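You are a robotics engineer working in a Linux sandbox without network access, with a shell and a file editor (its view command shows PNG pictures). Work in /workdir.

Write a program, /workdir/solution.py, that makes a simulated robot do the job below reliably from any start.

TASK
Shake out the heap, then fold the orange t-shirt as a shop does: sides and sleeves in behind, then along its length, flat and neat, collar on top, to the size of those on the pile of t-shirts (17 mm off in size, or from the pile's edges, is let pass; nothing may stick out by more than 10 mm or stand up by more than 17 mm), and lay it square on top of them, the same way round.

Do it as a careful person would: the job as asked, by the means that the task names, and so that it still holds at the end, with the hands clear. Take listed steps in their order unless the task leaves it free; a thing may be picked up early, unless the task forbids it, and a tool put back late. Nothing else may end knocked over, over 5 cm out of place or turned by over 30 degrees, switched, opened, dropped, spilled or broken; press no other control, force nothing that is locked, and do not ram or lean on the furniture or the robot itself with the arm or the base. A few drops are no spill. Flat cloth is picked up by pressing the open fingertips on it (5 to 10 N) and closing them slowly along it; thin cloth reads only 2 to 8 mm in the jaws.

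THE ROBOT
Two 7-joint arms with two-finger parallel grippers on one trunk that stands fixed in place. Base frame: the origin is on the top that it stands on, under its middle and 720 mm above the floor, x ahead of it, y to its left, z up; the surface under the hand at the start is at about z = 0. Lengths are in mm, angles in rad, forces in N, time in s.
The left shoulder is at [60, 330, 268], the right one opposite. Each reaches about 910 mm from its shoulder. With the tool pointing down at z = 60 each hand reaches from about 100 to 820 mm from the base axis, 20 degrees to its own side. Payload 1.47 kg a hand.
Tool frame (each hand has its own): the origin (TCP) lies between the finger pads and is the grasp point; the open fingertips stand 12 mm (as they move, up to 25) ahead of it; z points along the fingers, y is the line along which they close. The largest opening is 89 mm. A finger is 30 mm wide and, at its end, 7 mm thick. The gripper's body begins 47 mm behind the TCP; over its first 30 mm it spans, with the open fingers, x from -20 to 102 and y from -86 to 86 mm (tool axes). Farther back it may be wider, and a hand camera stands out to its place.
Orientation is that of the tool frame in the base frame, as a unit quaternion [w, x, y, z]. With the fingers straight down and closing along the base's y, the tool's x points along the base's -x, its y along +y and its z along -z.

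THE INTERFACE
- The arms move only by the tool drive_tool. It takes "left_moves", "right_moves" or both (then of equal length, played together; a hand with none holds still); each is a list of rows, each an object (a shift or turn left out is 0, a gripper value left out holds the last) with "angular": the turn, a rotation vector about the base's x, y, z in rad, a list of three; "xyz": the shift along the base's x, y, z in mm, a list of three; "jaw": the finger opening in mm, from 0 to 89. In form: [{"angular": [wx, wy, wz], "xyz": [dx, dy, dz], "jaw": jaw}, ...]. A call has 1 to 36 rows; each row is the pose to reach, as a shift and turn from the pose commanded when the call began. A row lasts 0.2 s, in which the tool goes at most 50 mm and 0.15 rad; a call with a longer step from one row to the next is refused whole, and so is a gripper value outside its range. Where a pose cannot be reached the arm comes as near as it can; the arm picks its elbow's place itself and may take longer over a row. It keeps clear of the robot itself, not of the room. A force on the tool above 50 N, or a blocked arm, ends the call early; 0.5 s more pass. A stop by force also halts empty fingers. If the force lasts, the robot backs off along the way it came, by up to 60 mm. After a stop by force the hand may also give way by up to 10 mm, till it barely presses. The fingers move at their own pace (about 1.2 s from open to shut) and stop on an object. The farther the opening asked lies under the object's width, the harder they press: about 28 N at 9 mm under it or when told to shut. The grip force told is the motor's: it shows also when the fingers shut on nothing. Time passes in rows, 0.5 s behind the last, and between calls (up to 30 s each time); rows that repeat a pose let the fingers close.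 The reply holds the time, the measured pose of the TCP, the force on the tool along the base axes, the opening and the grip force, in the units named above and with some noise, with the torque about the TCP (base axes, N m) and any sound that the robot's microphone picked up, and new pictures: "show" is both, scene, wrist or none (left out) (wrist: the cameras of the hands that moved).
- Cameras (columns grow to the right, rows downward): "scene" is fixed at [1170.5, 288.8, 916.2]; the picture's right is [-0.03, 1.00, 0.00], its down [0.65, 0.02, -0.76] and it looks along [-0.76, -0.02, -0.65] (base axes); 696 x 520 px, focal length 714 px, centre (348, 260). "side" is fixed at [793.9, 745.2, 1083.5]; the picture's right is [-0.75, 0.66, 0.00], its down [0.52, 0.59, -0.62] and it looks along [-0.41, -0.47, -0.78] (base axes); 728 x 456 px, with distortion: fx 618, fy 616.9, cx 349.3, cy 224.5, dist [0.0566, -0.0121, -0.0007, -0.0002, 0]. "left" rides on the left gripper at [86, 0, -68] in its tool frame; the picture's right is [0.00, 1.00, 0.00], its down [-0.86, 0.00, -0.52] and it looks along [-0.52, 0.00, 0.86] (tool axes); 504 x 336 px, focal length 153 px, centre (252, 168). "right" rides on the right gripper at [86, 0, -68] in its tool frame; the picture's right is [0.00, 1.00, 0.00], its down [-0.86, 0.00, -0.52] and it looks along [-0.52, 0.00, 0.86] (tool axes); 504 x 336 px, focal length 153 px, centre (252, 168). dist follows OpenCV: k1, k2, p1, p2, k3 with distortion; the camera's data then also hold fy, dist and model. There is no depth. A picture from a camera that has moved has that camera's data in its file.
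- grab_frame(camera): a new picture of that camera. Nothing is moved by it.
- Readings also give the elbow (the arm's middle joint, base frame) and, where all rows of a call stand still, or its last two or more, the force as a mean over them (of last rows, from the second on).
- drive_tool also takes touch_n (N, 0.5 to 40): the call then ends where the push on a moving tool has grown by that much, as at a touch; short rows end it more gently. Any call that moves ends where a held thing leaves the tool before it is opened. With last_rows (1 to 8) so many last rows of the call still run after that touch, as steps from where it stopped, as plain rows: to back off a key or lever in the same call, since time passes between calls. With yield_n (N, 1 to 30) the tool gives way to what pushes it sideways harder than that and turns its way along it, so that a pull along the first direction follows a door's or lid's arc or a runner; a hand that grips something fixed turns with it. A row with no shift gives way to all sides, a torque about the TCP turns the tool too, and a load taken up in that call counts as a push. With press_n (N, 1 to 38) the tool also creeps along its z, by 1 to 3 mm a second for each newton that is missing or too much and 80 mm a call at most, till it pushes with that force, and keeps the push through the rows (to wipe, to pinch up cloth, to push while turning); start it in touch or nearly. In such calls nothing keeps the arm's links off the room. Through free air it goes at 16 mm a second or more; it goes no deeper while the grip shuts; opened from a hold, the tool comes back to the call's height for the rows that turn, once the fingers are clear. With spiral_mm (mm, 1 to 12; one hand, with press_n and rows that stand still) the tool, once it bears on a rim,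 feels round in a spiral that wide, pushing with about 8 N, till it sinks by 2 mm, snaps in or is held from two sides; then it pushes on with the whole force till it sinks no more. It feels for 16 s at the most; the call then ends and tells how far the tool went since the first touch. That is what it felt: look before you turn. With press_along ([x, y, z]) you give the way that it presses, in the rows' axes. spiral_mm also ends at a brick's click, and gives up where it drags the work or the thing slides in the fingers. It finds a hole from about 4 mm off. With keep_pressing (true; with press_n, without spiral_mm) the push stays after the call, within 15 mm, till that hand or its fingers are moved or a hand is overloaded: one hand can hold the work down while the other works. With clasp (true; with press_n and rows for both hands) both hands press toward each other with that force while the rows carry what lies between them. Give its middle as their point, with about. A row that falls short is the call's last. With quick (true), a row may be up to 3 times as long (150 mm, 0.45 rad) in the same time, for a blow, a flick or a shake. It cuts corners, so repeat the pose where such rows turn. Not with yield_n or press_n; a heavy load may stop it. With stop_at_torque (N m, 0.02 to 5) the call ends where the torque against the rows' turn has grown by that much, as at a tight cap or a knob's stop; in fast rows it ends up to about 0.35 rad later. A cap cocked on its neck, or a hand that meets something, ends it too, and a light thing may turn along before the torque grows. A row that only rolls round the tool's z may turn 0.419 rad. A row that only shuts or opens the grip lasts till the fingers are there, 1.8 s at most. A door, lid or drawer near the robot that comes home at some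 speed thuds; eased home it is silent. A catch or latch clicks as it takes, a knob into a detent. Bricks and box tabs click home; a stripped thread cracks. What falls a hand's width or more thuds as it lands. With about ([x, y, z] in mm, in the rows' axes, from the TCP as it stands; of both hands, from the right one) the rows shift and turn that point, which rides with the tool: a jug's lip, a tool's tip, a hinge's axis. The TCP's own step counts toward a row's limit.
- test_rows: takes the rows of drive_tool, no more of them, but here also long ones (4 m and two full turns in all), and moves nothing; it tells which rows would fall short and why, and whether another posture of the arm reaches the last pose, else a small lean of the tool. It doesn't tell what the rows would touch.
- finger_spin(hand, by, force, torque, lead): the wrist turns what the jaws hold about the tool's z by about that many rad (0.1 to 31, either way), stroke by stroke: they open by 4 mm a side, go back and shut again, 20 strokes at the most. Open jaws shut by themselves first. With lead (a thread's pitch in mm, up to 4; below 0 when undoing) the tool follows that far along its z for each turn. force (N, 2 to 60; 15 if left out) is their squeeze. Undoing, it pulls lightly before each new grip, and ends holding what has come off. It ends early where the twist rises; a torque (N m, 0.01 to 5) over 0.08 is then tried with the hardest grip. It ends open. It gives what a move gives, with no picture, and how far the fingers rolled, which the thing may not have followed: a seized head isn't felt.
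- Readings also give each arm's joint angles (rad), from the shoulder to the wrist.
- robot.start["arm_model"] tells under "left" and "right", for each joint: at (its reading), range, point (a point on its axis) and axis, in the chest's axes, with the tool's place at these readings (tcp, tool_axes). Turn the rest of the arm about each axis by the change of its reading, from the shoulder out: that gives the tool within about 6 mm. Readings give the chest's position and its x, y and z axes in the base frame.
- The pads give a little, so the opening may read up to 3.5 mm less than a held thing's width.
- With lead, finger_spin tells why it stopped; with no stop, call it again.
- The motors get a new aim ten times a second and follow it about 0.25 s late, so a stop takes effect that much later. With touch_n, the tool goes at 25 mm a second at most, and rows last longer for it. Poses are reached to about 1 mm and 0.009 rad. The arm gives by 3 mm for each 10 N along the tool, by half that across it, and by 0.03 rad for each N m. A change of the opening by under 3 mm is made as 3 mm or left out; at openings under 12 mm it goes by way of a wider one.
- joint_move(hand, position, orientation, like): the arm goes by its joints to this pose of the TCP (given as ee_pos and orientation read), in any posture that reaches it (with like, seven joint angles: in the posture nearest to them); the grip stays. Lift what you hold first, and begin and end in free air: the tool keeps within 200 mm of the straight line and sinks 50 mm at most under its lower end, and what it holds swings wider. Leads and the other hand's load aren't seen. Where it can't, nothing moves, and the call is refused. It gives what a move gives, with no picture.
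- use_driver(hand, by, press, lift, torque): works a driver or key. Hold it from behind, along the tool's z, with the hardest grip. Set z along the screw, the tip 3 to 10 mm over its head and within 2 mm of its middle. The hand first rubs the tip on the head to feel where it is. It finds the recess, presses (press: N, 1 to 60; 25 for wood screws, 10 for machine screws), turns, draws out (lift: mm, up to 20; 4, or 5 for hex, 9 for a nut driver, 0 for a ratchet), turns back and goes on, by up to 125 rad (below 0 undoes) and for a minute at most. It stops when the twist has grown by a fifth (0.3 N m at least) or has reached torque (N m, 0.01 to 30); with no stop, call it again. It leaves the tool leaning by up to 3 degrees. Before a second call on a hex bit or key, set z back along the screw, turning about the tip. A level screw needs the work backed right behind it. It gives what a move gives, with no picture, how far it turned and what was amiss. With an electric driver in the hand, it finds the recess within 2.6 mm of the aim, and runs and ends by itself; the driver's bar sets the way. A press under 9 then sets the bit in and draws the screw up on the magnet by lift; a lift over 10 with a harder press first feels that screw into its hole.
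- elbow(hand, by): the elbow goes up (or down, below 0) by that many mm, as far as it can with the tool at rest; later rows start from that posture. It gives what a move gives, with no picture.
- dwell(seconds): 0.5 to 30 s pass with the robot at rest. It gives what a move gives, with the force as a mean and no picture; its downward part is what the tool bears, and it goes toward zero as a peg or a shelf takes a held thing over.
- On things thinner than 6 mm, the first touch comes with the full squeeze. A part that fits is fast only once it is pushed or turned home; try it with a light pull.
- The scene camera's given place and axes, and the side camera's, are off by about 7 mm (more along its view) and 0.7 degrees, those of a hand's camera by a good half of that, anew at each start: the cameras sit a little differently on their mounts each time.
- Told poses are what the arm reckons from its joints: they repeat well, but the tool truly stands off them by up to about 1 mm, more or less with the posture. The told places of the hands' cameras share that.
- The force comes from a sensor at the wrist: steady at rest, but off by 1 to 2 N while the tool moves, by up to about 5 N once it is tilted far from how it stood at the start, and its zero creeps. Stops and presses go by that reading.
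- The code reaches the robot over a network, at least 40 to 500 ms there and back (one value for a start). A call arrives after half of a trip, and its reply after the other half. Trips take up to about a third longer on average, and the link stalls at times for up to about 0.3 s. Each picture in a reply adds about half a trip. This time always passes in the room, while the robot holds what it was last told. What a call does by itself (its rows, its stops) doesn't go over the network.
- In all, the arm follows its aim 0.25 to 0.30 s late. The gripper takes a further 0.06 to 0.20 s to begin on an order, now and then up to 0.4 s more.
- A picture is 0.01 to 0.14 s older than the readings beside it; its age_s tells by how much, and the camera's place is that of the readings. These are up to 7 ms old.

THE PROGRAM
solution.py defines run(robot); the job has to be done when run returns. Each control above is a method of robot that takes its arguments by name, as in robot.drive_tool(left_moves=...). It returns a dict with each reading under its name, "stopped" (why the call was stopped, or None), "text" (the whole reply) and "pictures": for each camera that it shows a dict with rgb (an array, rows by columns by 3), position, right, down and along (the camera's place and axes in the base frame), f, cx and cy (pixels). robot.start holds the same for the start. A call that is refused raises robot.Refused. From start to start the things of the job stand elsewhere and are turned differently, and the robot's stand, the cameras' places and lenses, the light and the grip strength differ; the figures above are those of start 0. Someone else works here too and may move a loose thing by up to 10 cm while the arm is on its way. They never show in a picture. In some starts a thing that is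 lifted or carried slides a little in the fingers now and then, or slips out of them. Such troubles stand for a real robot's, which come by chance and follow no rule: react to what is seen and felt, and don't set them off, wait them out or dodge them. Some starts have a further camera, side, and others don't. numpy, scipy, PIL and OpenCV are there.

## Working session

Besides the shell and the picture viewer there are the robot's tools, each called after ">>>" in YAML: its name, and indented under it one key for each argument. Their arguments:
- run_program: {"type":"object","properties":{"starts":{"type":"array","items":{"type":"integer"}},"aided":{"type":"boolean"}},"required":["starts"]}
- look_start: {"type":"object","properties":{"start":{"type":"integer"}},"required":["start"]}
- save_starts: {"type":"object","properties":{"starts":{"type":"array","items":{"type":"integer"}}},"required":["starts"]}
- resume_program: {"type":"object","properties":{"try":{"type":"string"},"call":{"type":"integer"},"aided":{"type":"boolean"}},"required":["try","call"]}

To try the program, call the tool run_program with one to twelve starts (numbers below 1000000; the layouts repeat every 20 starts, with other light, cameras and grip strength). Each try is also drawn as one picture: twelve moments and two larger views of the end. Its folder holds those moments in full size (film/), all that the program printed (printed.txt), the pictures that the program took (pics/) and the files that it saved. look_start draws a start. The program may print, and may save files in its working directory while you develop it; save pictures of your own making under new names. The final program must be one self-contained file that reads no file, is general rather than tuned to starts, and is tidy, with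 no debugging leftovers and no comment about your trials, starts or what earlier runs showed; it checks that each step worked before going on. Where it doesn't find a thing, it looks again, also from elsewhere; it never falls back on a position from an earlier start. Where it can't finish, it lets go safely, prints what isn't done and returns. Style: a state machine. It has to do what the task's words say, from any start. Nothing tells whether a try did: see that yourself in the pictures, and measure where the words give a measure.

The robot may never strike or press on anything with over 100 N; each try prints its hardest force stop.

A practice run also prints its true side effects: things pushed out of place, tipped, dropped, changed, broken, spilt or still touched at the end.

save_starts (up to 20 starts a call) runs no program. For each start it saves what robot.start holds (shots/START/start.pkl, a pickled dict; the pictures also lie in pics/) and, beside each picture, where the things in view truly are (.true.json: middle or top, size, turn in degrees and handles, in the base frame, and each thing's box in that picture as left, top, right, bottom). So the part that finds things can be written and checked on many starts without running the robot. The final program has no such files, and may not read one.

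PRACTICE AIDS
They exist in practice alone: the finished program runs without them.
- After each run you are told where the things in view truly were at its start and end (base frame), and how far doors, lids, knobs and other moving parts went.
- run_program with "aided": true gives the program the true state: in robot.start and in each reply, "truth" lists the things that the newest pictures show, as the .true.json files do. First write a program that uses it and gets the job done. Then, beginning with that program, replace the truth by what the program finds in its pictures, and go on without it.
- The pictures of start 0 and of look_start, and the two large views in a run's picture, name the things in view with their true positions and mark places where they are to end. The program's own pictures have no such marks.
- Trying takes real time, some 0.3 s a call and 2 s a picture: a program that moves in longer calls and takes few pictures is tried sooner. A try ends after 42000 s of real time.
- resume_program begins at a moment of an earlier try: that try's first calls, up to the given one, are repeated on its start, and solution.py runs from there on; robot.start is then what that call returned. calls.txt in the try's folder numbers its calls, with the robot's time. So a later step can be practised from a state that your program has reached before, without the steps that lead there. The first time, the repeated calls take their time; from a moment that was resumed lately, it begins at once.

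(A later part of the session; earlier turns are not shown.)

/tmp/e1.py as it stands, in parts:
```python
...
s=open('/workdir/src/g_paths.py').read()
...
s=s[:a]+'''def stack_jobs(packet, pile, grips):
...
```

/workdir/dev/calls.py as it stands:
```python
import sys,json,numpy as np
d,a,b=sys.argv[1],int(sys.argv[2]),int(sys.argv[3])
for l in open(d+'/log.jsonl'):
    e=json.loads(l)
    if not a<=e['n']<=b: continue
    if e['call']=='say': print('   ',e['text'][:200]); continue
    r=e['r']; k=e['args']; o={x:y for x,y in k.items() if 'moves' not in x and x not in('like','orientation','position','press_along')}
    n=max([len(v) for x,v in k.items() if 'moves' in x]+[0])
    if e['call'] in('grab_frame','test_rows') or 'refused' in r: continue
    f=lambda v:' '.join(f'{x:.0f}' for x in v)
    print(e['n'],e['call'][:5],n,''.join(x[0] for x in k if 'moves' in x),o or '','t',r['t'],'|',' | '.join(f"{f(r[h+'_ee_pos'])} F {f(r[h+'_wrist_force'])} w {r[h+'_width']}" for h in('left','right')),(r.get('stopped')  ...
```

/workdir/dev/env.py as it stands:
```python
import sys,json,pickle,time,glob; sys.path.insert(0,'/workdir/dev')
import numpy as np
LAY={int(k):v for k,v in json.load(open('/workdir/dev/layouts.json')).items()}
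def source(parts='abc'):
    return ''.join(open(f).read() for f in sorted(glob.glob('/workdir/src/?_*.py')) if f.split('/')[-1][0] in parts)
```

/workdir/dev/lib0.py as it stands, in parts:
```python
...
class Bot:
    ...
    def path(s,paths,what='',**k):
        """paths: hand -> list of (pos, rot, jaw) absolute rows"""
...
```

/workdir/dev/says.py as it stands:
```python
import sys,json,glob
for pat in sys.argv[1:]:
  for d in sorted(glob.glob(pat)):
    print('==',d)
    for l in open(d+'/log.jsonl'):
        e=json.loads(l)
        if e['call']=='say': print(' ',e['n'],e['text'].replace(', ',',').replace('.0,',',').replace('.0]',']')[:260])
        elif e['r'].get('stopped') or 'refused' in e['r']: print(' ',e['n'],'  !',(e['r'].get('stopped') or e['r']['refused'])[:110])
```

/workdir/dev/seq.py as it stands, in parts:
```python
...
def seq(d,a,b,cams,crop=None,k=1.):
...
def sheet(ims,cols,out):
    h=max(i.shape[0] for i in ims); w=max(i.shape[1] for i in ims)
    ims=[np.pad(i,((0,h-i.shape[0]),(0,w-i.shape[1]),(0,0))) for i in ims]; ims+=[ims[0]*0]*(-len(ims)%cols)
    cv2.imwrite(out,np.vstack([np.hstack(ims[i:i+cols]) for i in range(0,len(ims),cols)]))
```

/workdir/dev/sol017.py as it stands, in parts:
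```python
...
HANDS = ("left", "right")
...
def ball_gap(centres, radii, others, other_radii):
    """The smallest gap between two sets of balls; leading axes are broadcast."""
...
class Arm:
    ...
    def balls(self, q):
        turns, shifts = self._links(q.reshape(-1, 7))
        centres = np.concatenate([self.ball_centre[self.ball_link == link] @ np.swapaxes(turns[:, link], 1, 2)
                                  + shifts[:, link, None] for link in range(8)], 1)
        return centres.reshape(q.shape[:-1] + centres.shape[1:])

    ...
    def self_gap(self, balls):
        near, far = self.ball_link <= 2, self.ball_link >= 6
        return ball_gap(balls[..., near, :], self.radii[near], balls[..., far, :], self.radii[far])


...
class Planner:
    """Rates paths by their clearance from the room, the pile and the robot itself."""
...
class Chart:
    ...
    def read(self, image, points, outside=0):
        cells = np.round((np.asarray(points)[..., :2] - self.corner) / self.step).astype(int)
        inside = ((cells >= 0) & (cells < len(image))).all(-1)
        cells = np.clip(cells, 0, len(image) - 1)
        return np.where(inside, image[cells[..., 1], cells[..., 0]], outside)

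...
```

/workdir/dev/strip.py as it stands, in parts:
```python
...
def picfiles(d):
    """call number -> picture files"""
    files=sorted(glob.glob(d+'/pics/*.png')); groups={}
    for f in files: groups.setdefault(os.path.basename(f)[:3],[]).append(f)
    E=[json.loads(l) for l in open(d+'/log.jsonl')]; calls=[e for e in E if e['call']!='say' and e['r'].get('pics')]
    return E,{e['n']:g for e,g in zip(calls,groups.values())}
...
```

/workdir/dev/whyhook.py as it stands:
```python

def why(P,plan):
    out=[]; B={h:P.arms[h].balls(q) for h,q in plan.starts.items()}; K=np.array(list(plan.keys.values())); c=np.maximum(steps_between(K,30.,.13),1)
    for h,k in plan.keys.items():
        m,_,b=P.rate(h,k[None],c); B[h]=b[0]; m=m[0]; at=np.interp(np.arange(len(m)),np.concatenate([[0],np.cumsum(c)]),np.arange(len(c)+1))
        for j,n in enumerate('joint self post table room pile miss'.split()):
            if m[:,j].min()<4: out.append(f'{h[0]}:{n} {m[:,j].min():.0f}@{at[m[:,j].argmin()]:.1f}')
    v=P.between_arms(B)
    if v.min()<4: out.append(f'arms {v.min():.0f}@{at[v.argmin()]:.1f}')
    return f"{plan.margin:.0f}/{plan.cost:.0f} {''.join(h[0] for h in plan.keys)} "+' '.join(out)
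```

View /workdir/view/a.png

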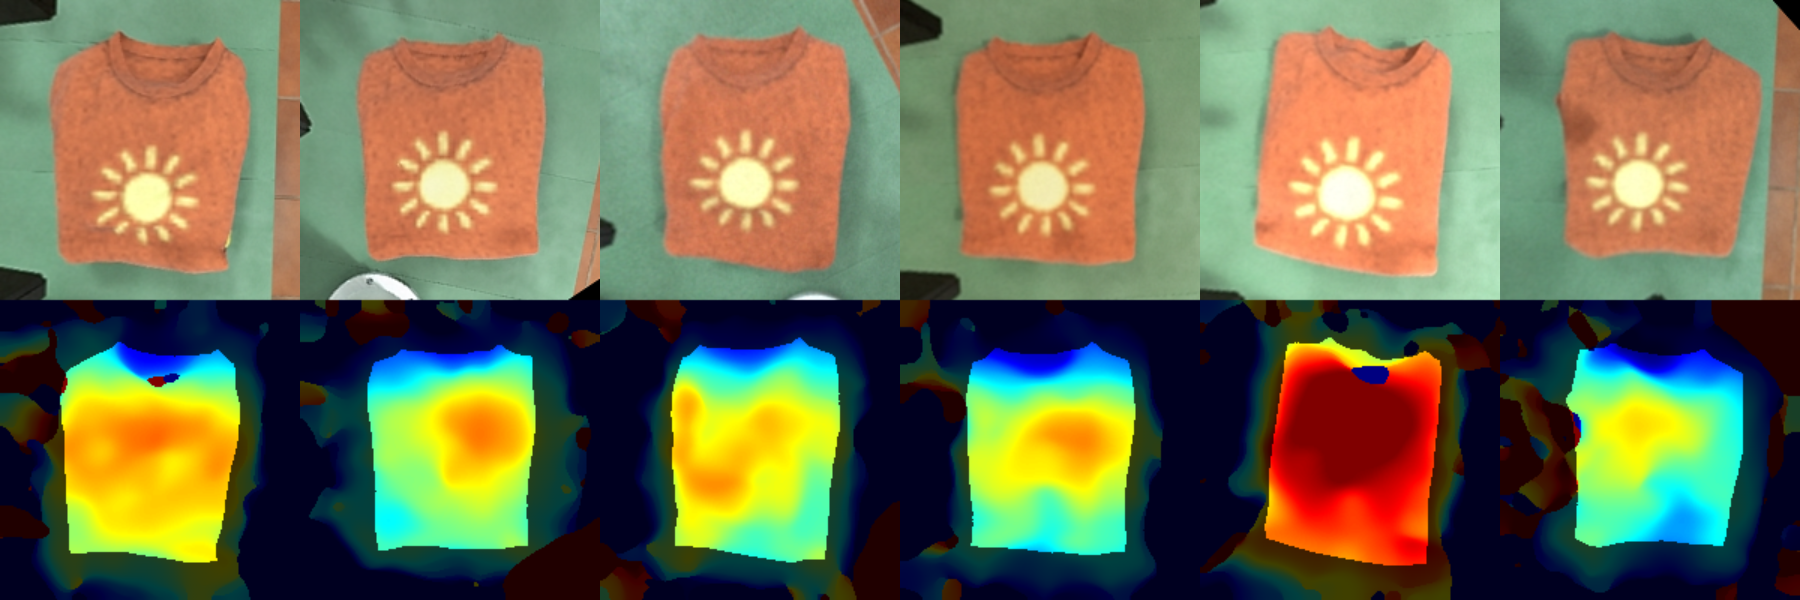

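```bash
cd /workdir; cat dev/seq.py | head -30; python3 dev/calls.py runs/017_start122 120 128 | cut -c1-260; ls runs/017_start122/pics | tail -45 | grep png | tr '\n' ' '; ls runs/017_start122/film
```

```text
"""seq.py out run first last cam [scale] [crop x0,y0,x1,y1] : the pictures of one camera between two calls"""
import sys,os; sys.path.insert(0,'/workdir/dev')
from strip import *
def seq(d,a,b,cams,crop=None,k=1.):
    E,F=picfiles(d); out=[]
    for cam in cams:
        for n,g in F.items():
            for f in g:
                if a<=n<=b and f.endswith(cam+'.png'):
                    im=cv2.imread(f)
                    if crop: im=im[crop[1]:crop[3],crop[0]:crop[2]]
                    im=cv2.resize(im,None,fx=k,fy=k,interpolation=cv2.INTER_CUBIC); cv2.putText(im,f"{d.split('start')[-1]}:{n} {cam}",(2,12),0,.45,(255,255,255),1); out.append(im)
    return out
def sheet(ims,cols,out):
    h=max(i.shape[0] for i in ims); w=max(i.shape[1] for i in ims)
    ims=[np.pad(i,((0,h-i.shape[0]),(0,w-i.shape[1]),(0,0))) for i in ims]; ims+=[ims[0]*0]*(-len(ims)%cols)
    cv2.imwrite(out,np.vstack([np.hstack(ims[i:i+cols]) for i in range(0,len(ims),cols)]))
120 drive 8 lr  t 311.8 | 482 -145 33 F 1 -2 2 w 50.2 | 344 -176 32 F 0 0 1 w 50.2 
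121 drive 3 lr {'press_n': 7.0} t 313.3 | 482 -145 33 F -1 0 7 w 50.5 | 344 -174 31 F -3 2 7 w 50.8 
122 drive 10 lr {'touch_n': 22} t 316.4 | 484 -162 48 F 1 -2 0 w 6.3 | 347 -196 48 F 1 0 0 w 7.3 
    JAWS [6.3, 7.3]
125 drive 36 lr {'show': 'both'} t 325.4 | 726 -40 95 F -0 -0 2 w 6.3 | 591 -52 95 F 2 -0 -0 w 7.3 
126 drive 2 lr {'show': 'both'} t 327.1 | 726 -54 82 F -1 0 3 w 6.3 | 592 -67 83 F 2 -1 1 w 7.3 
    RELEASE jaws [6.3, 7.3]
127 drive 13 lr  t 331.1 | 726 -83 212 F 2 -1 1 w 40.3 | 594 -97 206 F -0 -0 0 w 39.9 
    STATE check t 331.1 real 4754
128 joint 0  {'hand': 'left'} t 335.4 | 423 260 469 F 0 -0 1 w 40.3 | 593 -97 205 F 0 -0 0 w 39.9 
127_right.png 129_left.png 130_left.png 130_right.png 131_left.png 131_right.png 136_right.png 137_left.png 140_left.png 141_right.png 146_left.png 147_right.png 151_left.png 152_right.png 153_left.png 153_right.png 153_scene.png 154_left.png 154_right.png 154_scene.png 159_right.png 160_left.png 163_right.png 00_0s.png
01_23s.png
02_42s.png
03_69s.png
04_88s.png
05_136s.png
06_154s.png
07_190s.png
08_223s.png
09_269s.png
10_325s.png
11_348s.png
```

```bash
cd /workdir; cat > /tmp/v.py <<'E'
import sys; sys.path.insert(0,'/workdir/dev')
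from seq import *
ims=[]
for d in ('runs/017_start122','runs/017_start56'):
    E,F=picfiles(d); n=[e['n'] for e in E if e['call']=='say' and e['text'].startswith('STATE check')][0]
    ims+=seq(d,n-6,n-3,['left','right'],k=1.)[:2]+seq(d,n-3,n-2,['left','right'])[:0]
    ims+=seq(d,n-2,n-2,['left','right'])
    ims+=[cv2.resize(i,(504,376))[:336] for i in seq(d,n-2,n-1,['scene'])]
sheet(ims,3,'view/a.png')
E
python3 /tmp/v.py; ls runs/017_start122/*.png; python3 - <<'E'
import cv2
a=cv2.imread('/workdir/runs/017_start122/film/11_348s.png'); print(a.shape)
E
```

```text
runs/017_start122/film.png
(400, 640, 3)
```

View /workdir/view/a.png

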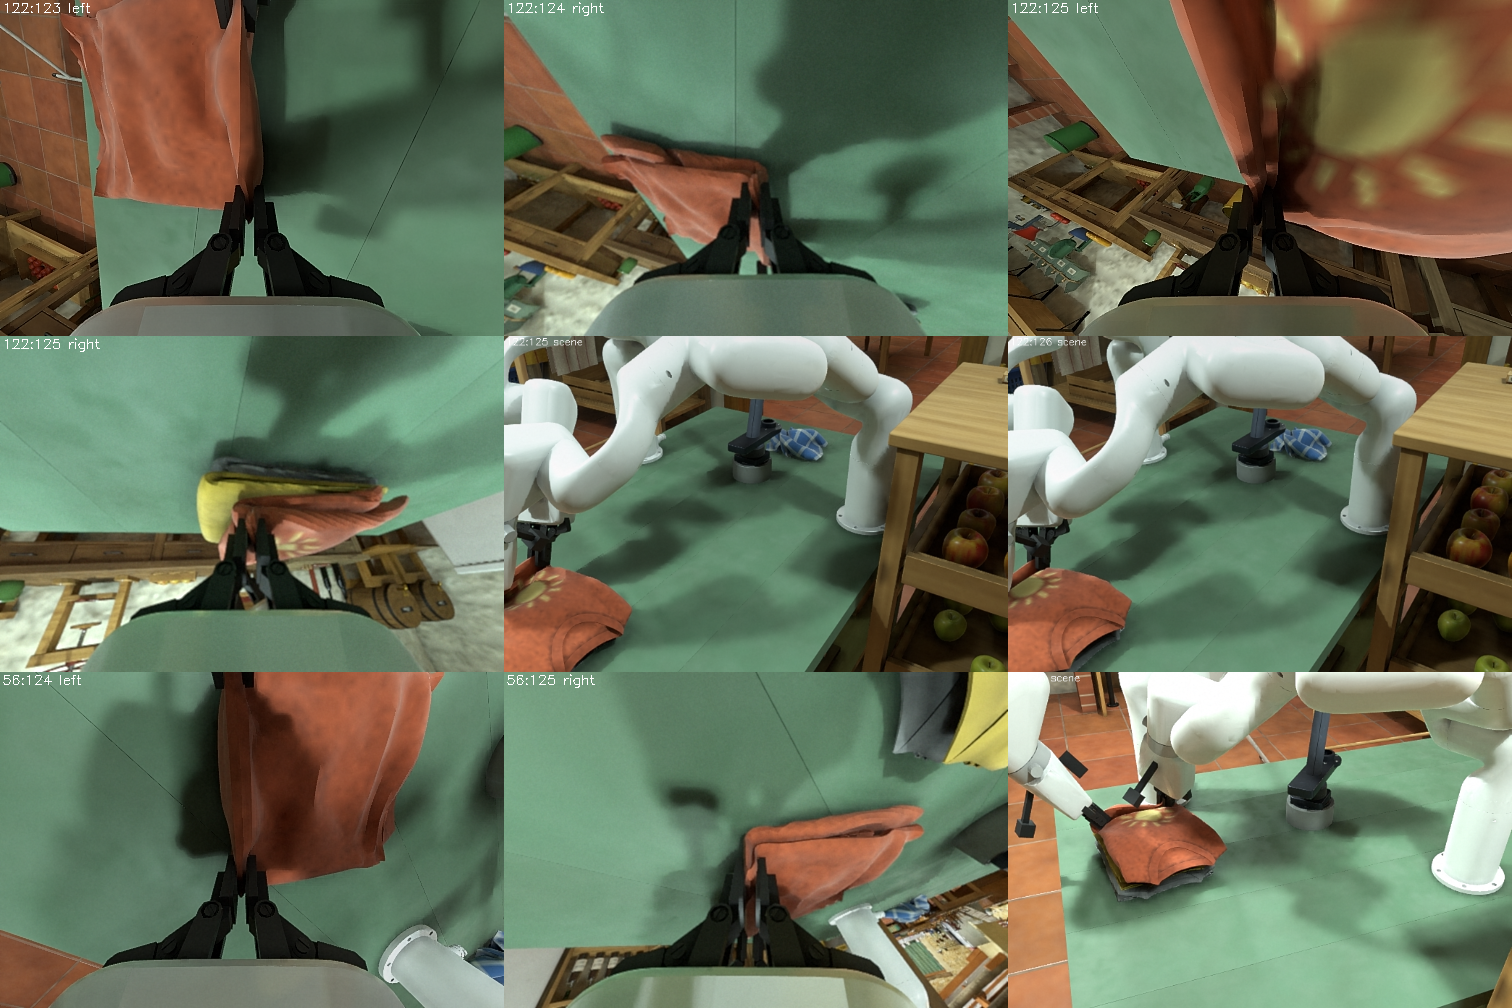

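```bash
cd /workdir; python3 dev/says.py 'runs/017_*' | grep -e == -e 'TRUE z5 ' -e z10 -e fit_strip -e 'STATE fold_length'| cut -c1-130 | awk '/==/{print; next} /TRUE z5/{a=$0} /fit_strip/{b=$0} /fold_length/{print a; print b} /z10/{print}'; python3 dev/calls.py runs/017_start122 93 105 | cut -c1-200
```

```text
== runs/017_start122
  93 TRUE z5 [[-6,56,18],[15,2,9],[289,26,12],[314,-18,25],[425,8,2]] top 46.0 open 0.5
  93 fit_strip {'origin': [412.3,77.2],'angle': -86.1,'width': 177.3,'reach': 435.4}
  114 TRUE z10 [[433,59,7],[429,7,3],[310,6,11],[346,-35,17],[443,3,2]] top 39.0 open 0.26
== runs/017_start127
  133 TRUE z5 [[16,41,19],[27,-84,8],[325,64,13],[339,38,34],[424,8,2]] top 50.0 open 0.49
  133 fit_strip {'origin': [314.5,335.6],'angle': -93.5,'width': 173.4,'reach': 430.8}
  152 TRUE z10 [[414,23,7],[438,-82,12],[342,50,12],[359,26,21],[434,-6,2]] top 47.0 open 0.25
== runs/017_start23
  128 TRUE z5 [[15,24,9],[5,-21,8],[300,-7,7],[319,-47,26],[430,3,2]] top 41.0 open 0.52
  128 fit_strip {'origin': [572.8,238.2],'angle': -171.5,'width': 187,'reach': 438.4}
  147 TRUE z10 [[357,28,7],[358,-23,5],[257,-16,13],[288,-51,21],[380,-4,5]] top 37.0 open 0.27
== runs/017_start34
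  104 TRUE z5 [[28,34,13],[2,-33,12],[321,72,25],[281,-5,17],[414,-4,2]] top 45.0 open 0.5
  104 fit_strip {'origin': [514.9,-133.9],'angle': 142,'width': 181.9,'reach': 429.4}
  124 TRUE z10 [[413,36,10],[427,-23,5],[340,58,19],[291,-15,14],[424,-11,2]] top 42.0 open 0.25
== runs/017_start45
  98 TRUE z5 [[20,20,15],[63,-99,7],[319,77,16],[334,-18,37],[420,-16,4]] top 42.0 open 0.51
  98 fit_strip {'origin': [555.6,20.7],'angle': 183,'width': 177.9,'reach': 428.8}
  118 TRUE z10 [[254,20,8],[245,-111,17],[198,67,15],[230,-18,22],[299,-21,3]] top 43.0 open 0.27
== runs/017_start46
  108 TRUE z5 [[18,23,17],[10,-20,24],[322,55,19],[267,-40,20],[422,-20,2]] top 39.0 open 0.5
  108 fit_strip {'origin': [526.1,-123.4],'angle': 140.5,'width': 182.2,'reach': 435.6}
  127 TRUE z10 [[358,20,3],[354,-20,4],[268,65,14],[230,-38,16],[375,5,2]] top 41.0 open 0.28
== runs/017_start56
  97 TRUE z5 [[3,25,17],[7,-10,11],[345,76,23],[309,-10,18],[423,1,2]] top 31.0 open 0.52
  97 fit_strip {'origin': [506.5,49.1],'angle': -179.6,'width': 179.9,'reach': 435.8}
  116 TRUE z10 [[290,29,4],[287,-14,4],[232,67,16],[198,-20,14],[304,2,2]] top 42.0 open 0.27
== runs/017_start57
  110 TRUE z5 [[35,43,22],[3,-18,24],[354,96,7],[303,-54,30],[425,-23,2]] top 45.0 open 0.49
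  110 fit_strip {'origin': [510.1,-83.7],'angle': 136,'width': 181.1,'reach': 436.4}
  130 TRUE z10 [[346,36,16],[370,-32,5],[308,101,4],[270,-58,21],[367,-25,2]] top 43.0 open 0.26
  136 TRUE z10 [[346,36,16],[370,-32,5],[308,101,4],[270,-58,21],[367,-25,2]] top 43.0 open 0.26
  142 TRUE z10 [[346,36,16],[370,-32,5],[308,101,4],[270,-58,21],[367,-25,2]] top 43.0 open 0.26
== runs/017_start59
  97 TRUE z5 [[11,30,13],[8,-32,23],[302,21,7],[304,-5,23],[426,-8,2]] top 42.0 open 0.53
  97 fit_strip {'origin': [564,-26.4],'angle': 165.8,'width': 182.7,'reach': 434.8}
  117 TRUE z10 [[336,26,14],[365,-31,5],[253,17,7],[258,-12,23],[375,-13,2]] top 41.0 open 0.28
== runs/017_start69
  96 TRUE z5 [[17,24,21],[12,-26,22],[320,76,18],[323,-43,15],[423,7,6]] top 37.0 open 0.52
  96 fit_strip {'origin': [586.2,-134.6],'angle': 139.3,'width': 184.1,'reach': 434.0}
  115 TRUE z10 [[279,11,4],[289,-33,5],[203,68,19],[188,-51,16],[289,-7,3]] top 40.0 open 0.26
== runs/017_start71
  102 TRUE z5 [[16,21,15],[7,-29,25],[311,24,17],[247,-43,28],[425,-15,2]] top 39.0 open 0.51
  102 fit_strip {'origin': [591.4,-100.8],'angle': 145.6,'width': 180,'reach': 433.8}
  116 TRUE z5 [[16,18,17],[16,-40,34],[312,24,17],[248,-44,29],[426,-14,2]] top 39.0 open 0.5
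  116 fit_strip {'origin': [589.9,-98.6],'angle': 145.7,'width': 182.2,'reach': 432.0}
  135 TRUE z10 [[314,39,11],[362,-33,5],[268,15,14],[235,-62,21],[380,-14,2]] top 44.0 open 0.28
== runs/017_start75
  95 TRUE z5 [[20,32,10],[20,-6,14],[301,45,15],[314,-5,38],[431,15,6]] top 45.0 open 0.52
  95 fit_strip {'origin': [509.2,-3.7],'angle': 173.3,'width': 182.5,'reach': 438.4}
  115 TRUE z10 [[275,26,15],[273,-19,19],[185,41,12],[222,-6,35],[315,24,7]] top 42.0 open 0.28
    TRUE z5 [[-6, 56, 18], [15, 2, 9], [289, 26, 12], [314, -18, 25], [425, 8, 2]] top 46.0 open 0.5
    LOOK area 76536 print 0
    fit_strip {'origin': [412.3, 77.2], 'angle': -86.1, 'width': 177.3, 'reach': 435.4}
    STATE fold_length t 249.5 real 3216
    PLAN 13/1 rl  from [[479.0, 61.0], [353.0, 45.0]] to [[505.0, -323.0], [378.0, -331.0]] lean/pitch [[0.1, -0.24, -0.7, -0.24], [-0.1, -0.24, 0.7, -0.24]]
94 joint 0  {'hand': 'left'} t 255.9 | 346 63 158 F 0 0 0 w 88.4 | 331 -234 385 F -0 -0 -0 w 88.8 
95 joint 0  {'hand': 'right'} t 259.4 | 346 64 159 F 0 0 0 w 88.4 | 484 81 159 F 0 0 0 w 88.8 
98 drive 8 rl  t 263.1 | 346 64 29 F -0 1 4 w 42.2 | 484 82 29 F 0 0 1 w 41.6 
99 drive 3 rl {'press_n': 7.0} t 264.5 | 346 64 29 F -1 2 7 w 42.9 | 484 83 29 F -1 -0 6 w 41.9 
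100 drive 10 rl {'touch_n': 22} t 266.1 | 346 60 30 F 1 -1 3 w 5.9 | 485 76 31 F -0 0 2 w 12.9 stopped in row 4 (left hand): the force on the tool changed by as much
101 drive 7 rl  t 269.1 | 346 48 48 F 0 -0 0 w 4.0 | 485 64 47 F 0 0 0 w 4.0 
    JAWS [4.0, 4.0]
104 drive 19 rl {'show': 'wrist'} t 275.4 | 366 -332 44 F 1 2 1 w 3.6 | 511 -338 40 F -0 0 0 w 4.0 
    RELEASE jaws [4.0, 3.6]
105 drive 13 rl {'show': 'wrist'} t 280.0 | 368 -354 178 F 1 -0 1 w 27.7 | 514 -357 180 F 0 0 0 w 28.1 
    STATE stack t 280.0 real 3841
```

```bash
cd /workdir; python3 dev/calls.py runs/017_start122 63 79 | cut -c1-210 | grep -v LOOK; python3 dev/calls.py runs/017_start45 81 98 | cut -c1-210 | grep -v -e LOOK -e joint;  cat > /tmp/v.py <<'E'
import sys; sys.path.insert(0,'/workdir/dev')
from seq import *
ims=[]
for d,a,b in (('runs/017_start122',68,75),('runs/017_start45',85,95)):
    ims+=seq(d,a,b,['left','right'],k=.75)
sheet(ims,5,'view/a.png')
E
python3 /tmp/v.py
```

```text
    TRUE z3 [[4, 166, 3], [-3, -157, 3], [295, 188, 10], [305, -153, 11], [424, 8, 2]] top 34.0 open 0.94
    fit_body {'origin': [387.5, 71.9], 'angle': -84.3, 'width': 326.0, 'reach': 436.0}
    STATE fold_sides t 179.9 real 2296
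    PLAN 14/0 l  from [[600.0, -234.0]] to [[413.0, -252.0]] lean/pitch [[0.0, 0.0, -0.67, -0.02]]
64 joint 0  {'hand': 'left'} t 190.1 | 608 -223 165 F 1 -1 1 w 88.4 | 255 -147 415 F 0 -0 0 w 88.8 
65 joint 0  {'hand': 'right'} t 192.7 | 608 -223 165 F 1 -1 1 w 88.4 | 425 -260 469 F -0 -0 -0 w 88.8 
67 drive 9 l  t 196.2 | 614 -219 32 F 2 -2 4 w 35.6 | 424 -259 469 F -0 -0 -0 w 88.8 
68 drive 3 l {'press_n': 7.0} t 197.6 | 614 -220 32 F 2 -2 6 w 35.6 | 424 -259 469 F -0 -1 -0 w 88.8 
69 drive 10 l {'touch_n': 22} t 200.8 | 598 -222 48 F 2 -2 0 w 2.3 | 424 -259 468 F -0 -0 -0 w 88.8 
    JAWS [2.3]
71 drive 14 l {'show': 'wrist'} t 205.6 | 397 -255 30 F 1 1 0 w 2.3 | 424 -259 468 F -0 -0 -0 w 88.8 
    RELEASE jaws [2.3]
72 drive 12 l {'show': 'wrist'} t 209.8 | 385 -255 169 F -0 1 0 w 27.7 | 424 -259 468 F -0 -0 -0 w 88.8 
    STATE fold_sides t 209.8 real 2689
73 joint 0  {'hand': 'right'} t 211.8 | 385 -255 169 F -0 1 0 w 27.7 | 396 -499 478 F -0 -0 -0 w 88.8 
74 joint 0  {'hand': 'left'} t 215.1 | 424 259 469 F 1 -0 1 w 27.7 | 396 -499 478 F -0 -0 0 w 88.8 
75 joint 0  {'hand': 'right'} t 217.0 | 424 259 469 F 1 -0 1 w 27.7 | 323 -236 385 F 0 -0 -0 w 88.8 
76 drive 1 l  t 218.9 | 424 259 469 F 1 -0 1 w 88.8 | 324 -236 385 F -0 -0 -0 w 88.8 
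    TRUE z5 [[-2, 76, 18], [0, -167, 3], [288, -2, 20], [307, -163, 11], [426, -1, 2]] top 30.0 open 0.77
    fit_strip {'origin': [408.6, 74.5], 'angle': -87.6, 'width': 184.0, 'reach': 436.8}
    PLAN 7/1 lr  from [[249.0, 38.0], [233.0, -245.0]] to [[407.0, 44.0], [436.0, -236.0]] lean/pitch [[0.0, -0.0, 0.7, 0.0], [0.0, 0.0, -0.7, 0.0]]
79 joint 0  {'hand': 'left'} t 223.1 | 232 37 155 F 0 -0 0 w 88.8 | 323 -236 385 F -0 -0 -0 w 88.8 
    TRUE z5 [[13, 17, 16], [-5, -144, 9], [312, 71, 16], [328, -221, 19], [414, -7, 2]] top 40.0 open 0.74
    fit_strip {'origin': [556.7, 27.1], 'angle': 183.1, 'width': 184.0, 'reach': 430.0}
    PLAN 10/42 rl  from [[429.0, 160.0], [191.0, 181.0]] to [[436.0, 45.0], [201.0, 9.0]] lean/pitch [[0.0, -0.07, -0.65, 0.02], [0.0, 0.0, -0.7, 0.0]]
87 drive 9 rl  t 224.2 | 204 199 30 F -2 -1 6 w 36.8 | 431 176 28 F -0 0 3 w 36.0 
88 drive 3 r {'press_n': 7.0} t 225.5 | 204 199 30 F -2 -1 6 w 36.8 | 431 177 27 F -1 -1 7 w 36.5 
89 drive 10 rl {'touch_n': 22} t 229.3 | 202 183 50 F -0 -1 -0 w 2.9 | 431 159 44 F 0 0 -0 w 3.5 
    JAWS [3.5, 2.9]
92 drive 15 rl {'show': 'wrist'} t 233.8 | 202 -7 36 F -2 0 -1 w 2.9 | 436 30 31 F 0 0 -0 w 3.5 
    RELEASE jaws [3.5, 2.9]
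93 drive 13 rl {'show': 'wrist'} t 237.5 | 202 -19 177 F -1 0 -0 w 28.1 | 438 18 170 F -0 0 -0 w 27.5 
    STATE fold_sides t 237.5 real 4848
96 drive 1 lr  t 244.6 | 250 103 384 F 0 0 1 w 88.7 | 424 -259 469 F 0 0 -0 w 88.7 
    TRUE z5 [[20, 20, 15], [63, -99, 7], [319, 77, 16], [334, -18, 37], [420, -16, 4]] top 42.0 open 0.51
    fit_strip {'origin': [555.6, 20.7], 'angle': 183.0, 'width': 177.9, 'reach': 428.8}
    STATE fold_length t 244.6 real 4875
    PLAN -0/7 rl l:room -0@4.9 from [[536.0, -37.0], [523.0, 98.0]] to [[300.0, -49.0], [293.0, 86.0]] lean/pitch [[-0.11, 0.51, 0.52, -0.47], [-0.03, 0.16, 0.49, -0.4]]
```

View /workdir/view/a.png

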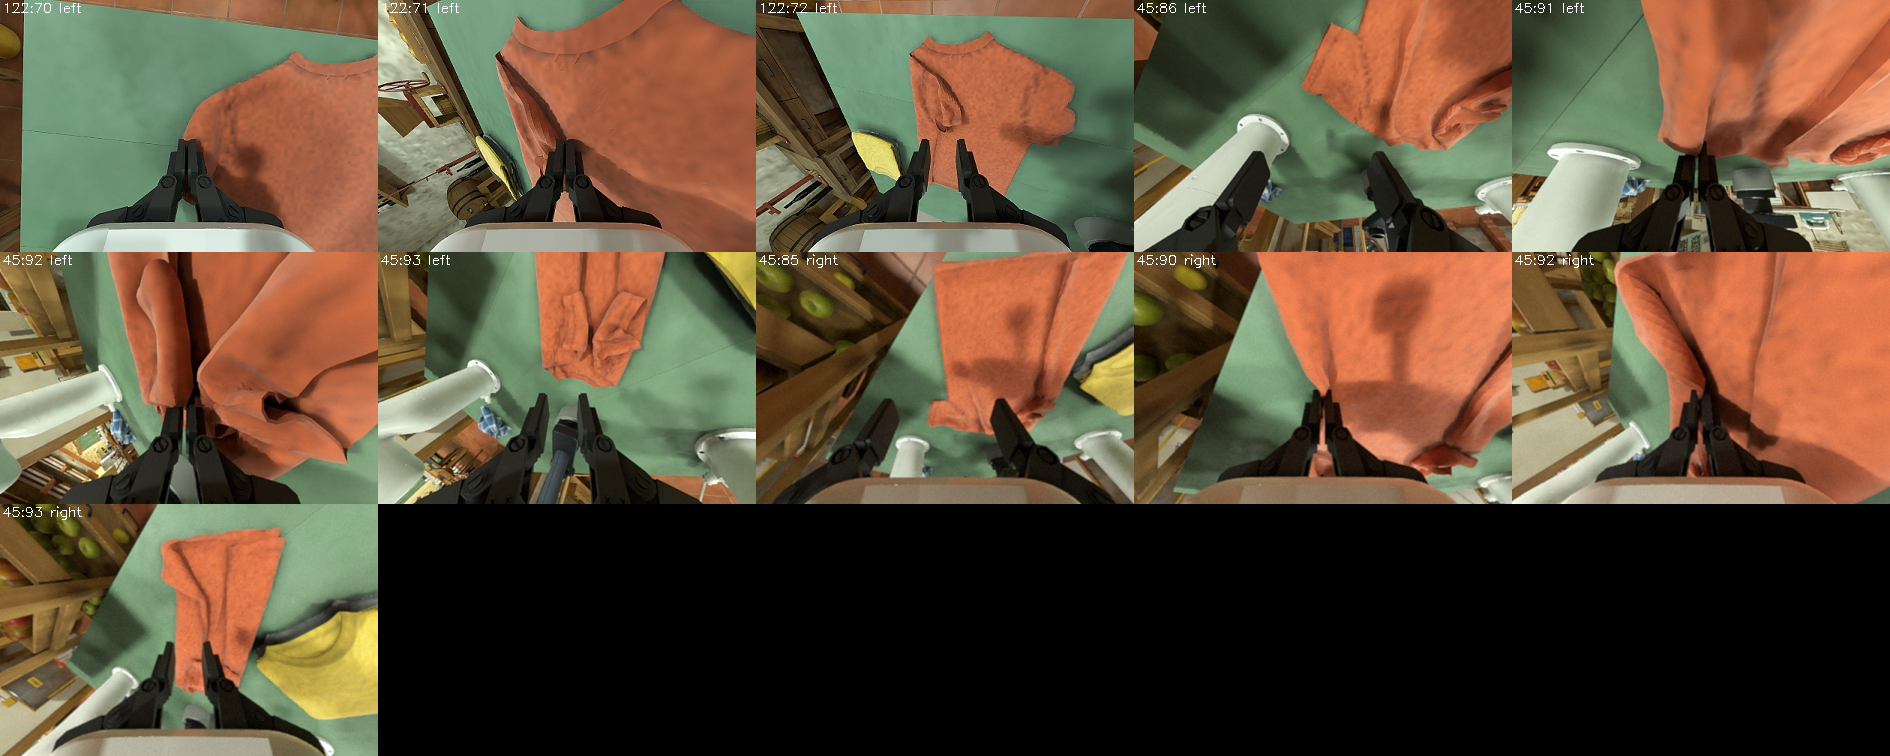

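```bash
cd /workdir; cat > /tmp/e.py <<'E'
import sys,glob,json; sys.path.insert(0,'/workdir/dev')
import numpy as np
for d in sorted(glob.glob(sys.argv[1])):
    E=[json.loads(l) for l in open(d+'/log.jsonl')]; T={}
    for e in E:
        if e['call']!='say':
            for t in e['r'].get('truth') or []: T[t['name']]=t
    if d.endswith('122'): print({k:v for k,v in T.items() if 'shirt' in k})
    print(d[-8:],[ {k:v for k,v in t.items() if k in('middle','top','size','turn','yaw','turn_deg')} for n,t in T.items() if 'shirt' in n])
E
python3 /tmp/e.py 'runs/017_*' | cut -c1-1200
cat > /tmp/self.py <<'E'
exec(open('/workdir/dev/replay.py').read())
out=[]
for d in sorted(glob.glob('runs/01[3-7]_*')):
    try: E=[json.loads(l) for l in open(d+'/log.jsonl')]; P=Planner(E[0]['r'])
    except Exception as e: continue
    for e in E:
        r=e.get('r') or {}
        if e['call']!='say' and 'left_joint angles' in r:
            for h in HANDS:
                a=P.arms[h]; b=a.balls(np.array(r[h+'_joint angles'])); st=r.get('stopped') or ''
                blocked=('near the robot' in st or 'blocked' in st) and h in st
                out.append((float(a.self_gap(b)),float(ball_gap(b[a.ball_link>=2],a.radii[a.ball_link>=2],*P.post)),blocked,d[5:],e['n'],h,st[20:90]))
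print('blocked'); [print(np.round(o[:2]),o[3:]) for o in out if o[2]]
print('least self'); [print(np.round(o[:2]),o[2:6]) for o in sorted(out)[:12]]
print('least post'); [print(np.round(o[:2]),o[2:6]) for o in sorted(out,key=lambda o:o[1])[:8]]
E
timeout 500 python3 /tmp/self.py
```

```text
{'orange t-shirt': {'name': 'orange t-shirt', 'centre': [667.0, 8.0, 57.0], 'corners': [[570.0, 116.0, 48.0], [590.0, -91.0, 58.0], [750.0, -91.0, 61.0], [778.0, 100.0, 39.0]], 'top_z': 79.0, 'own_corners': [[640.0, 76.0, 46.0], [758.0, 82.0, 47.0], [686.0, 32.0, 68.0], [631.0, 43.0, 65.0]], 'lies_open': 0.3, 'neck': [664.0, 124.0, 43.0]}, 'folded yellow t-shirt': {'name': 'folded yellow t-shirt', 'centre': [664.0, 15.0, 31.0], 'size': [189.0, 229.0, 21.0], 'yaw': 2.0, 'tilt': 0, 'foot_top_z': [21.0, 42.0]}, 'folded grey t-shirt': {'name': 'folded grey t-shirt', 'centre': [670.0, 26.0, 10.0], 'size': [189.0, 229.0, 21.0], 'yaw': -1.0, 'tilt': 0, 'foot_top_z': [-2.0, 22.0]}}
start122 [{}, {'size': [189.0, 229.0, 21.0], 'yaw': 2.0}, {'size': [189.0, 229.0, 21.0], 'yaw': -1.0}]
start127 [{}, {'size': [189.0, 229.0, 21.0], 'yaw': 20.0}, {'size': [189.0, 229.0, 21.0], 'yaw': 17.0}]
_start23 [{}, {'size': [189.0, 229.0, 21.0], 'yaw': 1.0}, {'size': [189.0, 229.0, 21.0], 'yaw': -3.0}]
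_start34 [{}, {'size': [189.0, 229.0, 21.0], 'yaw': -43.0}, {'size': [189.0, 229.0, 21.0], 'yaw': -42.0}]
_start45 [{}, {'size': [189.0, 229.0, 21.0], 'yaw': -37.0}, {'size': [189.0, 229.0, 21.0], 'yaw': -39.0}]
_start46 [{}, {'size': [189.0, 229.0, 21.0], 'yaw': -53.0}, {'size': [189.0, 229.0, 21.0], 'yaw': -55.0}]
_start56 [{}, {'size': [189.0, 229.0, 21.0], 'yaw': -35.0}, {'size': [189.0, 229.0, 21.0], 'yaw': -38.0}]
_start57 [{}, {'size': [189.0, 229.0, 21.0], 'yaw': -28.0}, {'size': [189.0, 229.0, 21.0], 'yaw': -31.0}]
_start59 [{}, {'size': [189.0, 229.0, 21.0], 'yaw': -51.0}, {'size': [189.0, 229.0, 21.0], 'yaw': -53.0}]
_start69 [{}, {'size': [189.0, 229.0, 21.0], 'yaw': -56.0}, {'size': [189.0, 229.0, 21.0], 'yaw': -53.0}]
_start71 [{}, {'size': [189.0, 229.0, 21.0], 'yaw': -74.0}, {'size': [189.0, 229.0, 21.0], 'yaw': -76.0}]
_start75 [{}, {'size': [189.0, 229.0, 21.0], 'yaw': -45.0}, {'size': [189.0, 229.0, 21.0], 'yaw': -47.0}]
blocked
[306. 307.] ('013_start55', 62, 'left', 'eft hand): the arm was blocked (forearm on something outside); the com')
[ 14. 186.] ('017_start127', 87, 'left', "ft hand): the arm was blocked (arm near the robot's body); the command")
[ 15. 185.] ('017_start127', 99, 'left', "ft hand): the arm was blocked (arm near the robot's body); the command")
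[ 13. 186.] ('017_start127', 111, 'left', "ft hand): the arm was blocked (arm near the robot's body); the command")
least self
[ 13. 186.] (True, '017_start127', 111, 'left')
[ 14. 186.] (True, '017_start127', 87, 'left')
[ 15. 185.] (True, '017_start127', 99, 'left')
[ 15. 185.] (False, '017_start127', 83, 'left')
[ 16. 186.] (False, '017_start127', 112, 'left')
[ 16. 186.] (False, '017_start127', 95, 'left')
[ 16. 184.] (False, '017_start127', 107, 'left')
[ 16. 184.] (False, '017_start127', 108, 'left')
[ 16. 186.] (False, '017_start127', 96, 'left')
[ 16. 186.] (False, '017_start127', 88, 'left')
[ 16. 185.] (False, '017_start127', 84, 'left')
[ 16. 186.] (False, '017_start127', 113, 'left')
least post
[209.   2.] (False, '017_start34', 135, 'left')
[193.  11.] (False, '017_start57', 152, 'left')
[254.  14.] (False, '017_start34', 136, 'left')
[237.  15.] (False, '017_start127', 123, 'right')
[228.  19.] (False, '017_start23', 157, 'left')
[262.  20.] (False, '017_start122', 57, 'right')
[238.  21.] (False, '017_start127', 124, 'right')
[79. 21.] (False, '017_start59', 37, 'left')
```

```bash
cd /workdir; cat > dev/final.py <<'E'
"""final.py 'glob' : the end state in the true frame of the pile's top shirt (aided runs)"""
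import sys,glob,json; sys.path.insert(0,'/workdir/dev')
import numpy as np
for d in sorted(glob.glob(sys.argv[1])):
    E=[json.loads(l) for l in open(d+'/log.jsonl')]; T={}
    for e in E:
        if e['call']!='say':
            for t in e['r'].get('truth') or []: T[t['name']]=t
    y=T['folded yellow t-shirt']; o=T['orange t-shirt']; a=np.radians(y['yaw']+90); R=np.array([[np.cos(a),np.sin(a)],[-np.sin(a),np.cos(a)]]); L=lambda p:(np.array(p)[...,:2]-y['centre'][:2])@R.T
    C=L(o['corners']); C=C[np.lexsort([-C[:,1],C[:,0]<0])]
    sq=[eval(e['text'][10:]) for e in E if e['call']=='say' and e['text'].startswith('square_up')][-1]
    print(d[5:].ljust(13),'corners',np.round(C).astype(int).tolist(),'neck',L(o['neck']).round(),'top',o['top_z'],'| seen',L(sq['origin']).round(),round((sq['angle']-np.degrees(a)+180)%360-180,1),np.round(sq['size']))
E
python3 dev/final.py 'runs/017_*'
```

```text
017_start122  corners [[104, 90], [81, -117], [-103, 78], [-109, -82]] neck [109.  -4.] top 79.0 | seen [ 2. -7.] -3.4 [227. 198.]
017_start127  corners [[101, 73], [92, -102], [-99, 67], [-118, -78]] neck [102. -13.] top 84.0 | seen [-3. -5.] -1.1 [226. 180.]
017_start23   corners [[138, 80], [123, -85], [-88, 98], [-86, -81]] neck [135.  29.] top 79.0 | seen [17. 10.] 0.7 [231. 192.]
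017_start34   corners [[94, 106], [94, -80], [-107, 90], [-108, -73]] neck [99.  5.] top 85.0 | seen [-7. 11.] 0.8 [219. 188.]
017_start45   corners [[108, 88], [102, -94], [-99, 83], [-110, -82]] neck [115.  12.] top 82.0 | seen [ 0. -4.] -1.4 [233. 183.]
017_start46   corners [[93, 67], [97, -93], [-121, 87], [-110, -96]] neck [100.  -4.] top 79.0 | seen [-10.  -2.] 1.4 [231. 187.]
017_start56   corners [[100, 102], [103, -84], [-117, 82], [-105, -81]] neck [112.  13.] top 79.0 | seen [-1.  7.] 1.2 [224. 184.]
017_start57   corners [[103, 99], [109, -56], [-104, 90], [-108, -78]] neck [104.  25.] top 80.0 | seen [-1. 11.] 0.6 [223. 191.]
017_start59   corners [[92, 101], [105, -84], [-106, 91], [-109, -85]] neck [111.  15.] top 80.0 | seen [-1.  4.] 1.0 [232. 186.]
017_start69   corners [[99, 85], [103, -76], [-102, 79], [-110, -90]] neck [100.  -7.] top 82.0 | seen [-5. -2.] 0.6 [224. 173.]
017_start71   corners [[97, 90], [106, -90], [-111, 83], [-120, -81]] neck [113.  11.] top 79.0 | seen [-4.  0.] -0.2 [241. 186.]
017_start75   corners [[83, 101], [98, -88], [-115, 78], [-110, -78]] neck [112. -11.] top 77.0 | seen [-1.  3.] -0.8 [232. 191.]
```

```bash
cd /workdir; python3 - <<'E'
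import json,glob,numpy as np
for d in sorted(glob.glob('runs/017_*')):
    E=[json.loads(l) for l in open(d+'/log.jsonl')]; Y=[]; S=[]
    for e in E:
        if e['call']!='say':
            for t in e['r'].get('truth') or []:
                if 'yellow' in t['name'] and (not Y or Y[-1][1:]!=(t['centre'],t['yaw'])): Y.append((e['n'],t['centre'],t['yaw']))
        elif e['text'].startswith('square_up'): S.append((e['n'],eval(e['text'][10:])))
    c,a=np.array(Y[-1][1][:2]),np.radians(Y[-1][2]+90); R=np.array([[np.cos(a),np.sin(a)],[-np.sin(a),np.cos(a)]])
    ests=[(n,((np.array(s['origin'])-c)@R.T).round().tolist(),round((s['angle']-np.degrees(a)+180)%360-180,1),np.round(s['size']).tolist()) for (n,s),(m,_) in zip(S[1:],S) if n==m]
    print(d[5:],Y if len(Y)>1 else '',ests)
E
python3 dev/calls.py runs/017_start23 147 163 | cut -c1-200 | grep -v joint
```

```text
017_start122 [(0, [664.0, 16.0, 31.0], 2.0), (127, [664.0, 15.0, 31.0], 2.0)] [(20, [-0.0, 1.0], np.float64(1.3), [215.0, 177.0]), (110, [1.0, 2.0], np.float64(1.4), [215.0, 177.0])]
017_start127 [(0, [612.0, 12.0, 31.0], 20.0), (70, [613.0, 12.0, 31.0], 20.0)] [(20, [1.0, 2.0], np.float64(1.4), [216.0, 178.0]), (149, [-1.0, 2.0], np.float64(1.3), [215.0, 177.0])]
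017_start23 [(0, [405.0, 4.0, 31.0], 0.0), (152, [406.0, 1.0, 34.0], 0.0), (153, [406.0, 1.0, 31.0], 0.0), (154, [405.0, -8.0, 31.0], 1.0)] [(20, [10.0, 2.0], np.float64(0.5), [215.0, 178.0]), (144, [12.0, 1.0], np.float64(0.8), [219.0, 178.0])]
017_start34 [(0, [225.0, -164.0, 31.0], -39.0), (57, [230.0, -165.0, 31.0], -43.0), (130, [230.0, -167.0, 31.0], -43.0)] [(20, [-3.0, 6.0], np.float64(5.0), [216.0, 176.0]), (121, [-0.0, 2.0], np.float64(0.3), [219.0, 176.0])]
017_start45  [(21, [2.0, 0.0], np.float64(1.8), [219.0, 180.0]), (114, [1.0, 2.0], np.float64(2.1), [220.0, 178.0])]
017_start46 [(0, [244.0, -190.0, 31.0], -53.0), (137, [243.0, -190.0, 31.0], -53.0)] [(20, [-1.0, 1.0], np.float64(1.6), [216.0, 179.0]), (124, [0.0, 3.0], np.float64(1.6), [218.0, 180.0])]
017_start56  [(20, [-1.0, 0.0], np.float64(1.4), [213.0, 176.0]), (113, [-1.0, 1.0], np.float64(1.3), [214.0, 177.0])]
017_start57  [(20, [-2.0, 1.0], np.float64(1.1), [215.0, 177.0]), (127, [-1.0, 1.0], np.float64(1.0), [216.0, 177.0]), (133, [-1.0, 1.0], np.float64(0.7), [216.0, 177.0]), (139, [-1.0, 0.0], np.float64(1.1), [216.0, 177.0])]
017_start59  [(20, [-1.0, 3.0], np.float64(1.7), [215.0, 178.0]), (114, [-2.0, 3.0], np.float64(1.8), [214.0, 178.0])]
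017_start69 [(0, [270.0, -174.0, 31.0], -50.0), (58, [273.0, -175.0, 31.0], -56.0)] [(20, [0.0, 1.0], np.float64(6.8), [217.0, 179.0]), (112, [-1.0, -1.0], np.float64(0.7), [214.0, 178.0])]
017_start71 [(0, [269.0, -192.0, 31.0], -74.0), (57, [270.0, -192.0, 31.0], -74.0), (147, [269.0, -192.0, 31.0], -74.0)] [(20, [-1.0, 2.0], np.float64(1.9), [215.0, 177.0]), (132, [-1.0, 0.0], np.float64(0.9), [216.0, 178.0])]
017_start75  [(20, [-1.0, 1.0], np.float64(1.7), [215.0, 178.0]), (112, [-2.0, 1.0], np.float64(1.8), [217.0, 178.0])]
    TRUE z10 [[357, 28, 7], [358, -23, 5], [257, -16, 13], [288, -51, 21], [380, -4, 5]] top 37.0 open 0.27
    LOOK area 41674 print 0
    square_up {'origin': [302.4, 202.0], 'angle': -174.4, 'size': [223.4, 196.1], 'top': 0.0}
    PLAN 7/3 lr  from [[373.0, 279.0], [392.0, 140.0]] to [[336.0, -76.0], [477.0, -78.0]] lean/pitch [[0.25, 0.33, -0.1, 0.2], [0.17, -0.12, -0.1, -0.2]]
152 drive 9 lr  t 386.3 | 397 289 33 F 0 0 0 w 50.0 | 418 143 39 F -4 -5 18 w 51.8 
153 drive 3 lr {'press_n': 7.0} t 387.5 | 399 289 32 F 1 -1 5 w 50.4 | 417 141 39 F -2 -3 8 w 50.4 
154 drive 10 lr {'touch_n': 22} t 390.4 | 376 288 48 F -0 -1 -1 w 7.6 | 396 140 56 F -1 0 0 w 6.5 
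    JAWS [7.6, 6.5]
157 drive 34 lr {'show': 'both'} t 398.1 | 332 -78 81 F 1 2 2 w 7.2 | 482 -80 80 F -1 -0 1 w 6.5 
    RELEASE jaws [7.2, 6.5]
158 drive 12 lr  t 402.0 | 332 -108 204 F -0 0 -0 w 40.3 | 483 -108 202 F -0 -0 0 w 40.3 
    STATE check t 402.0 real 6372
161 drive 1 lr  t 408.3 | 424 259 468 F -0 -0 0 w 88.9 | 383 -18 234 F -1 -1 0 w 88.6 
    TRUE z57 [[59, 37, 50], [51, -31, 50], [17, 56, 55], [61, 11, 47], [123, 26, 25]] top 79.0 open 0.3
    LOOK area 41915 print 2239
    square_up {'origin': [394.4, 9.3], 'angle': 91.7, 'size': [231.4, 192.0], 'top': 0.0}
```

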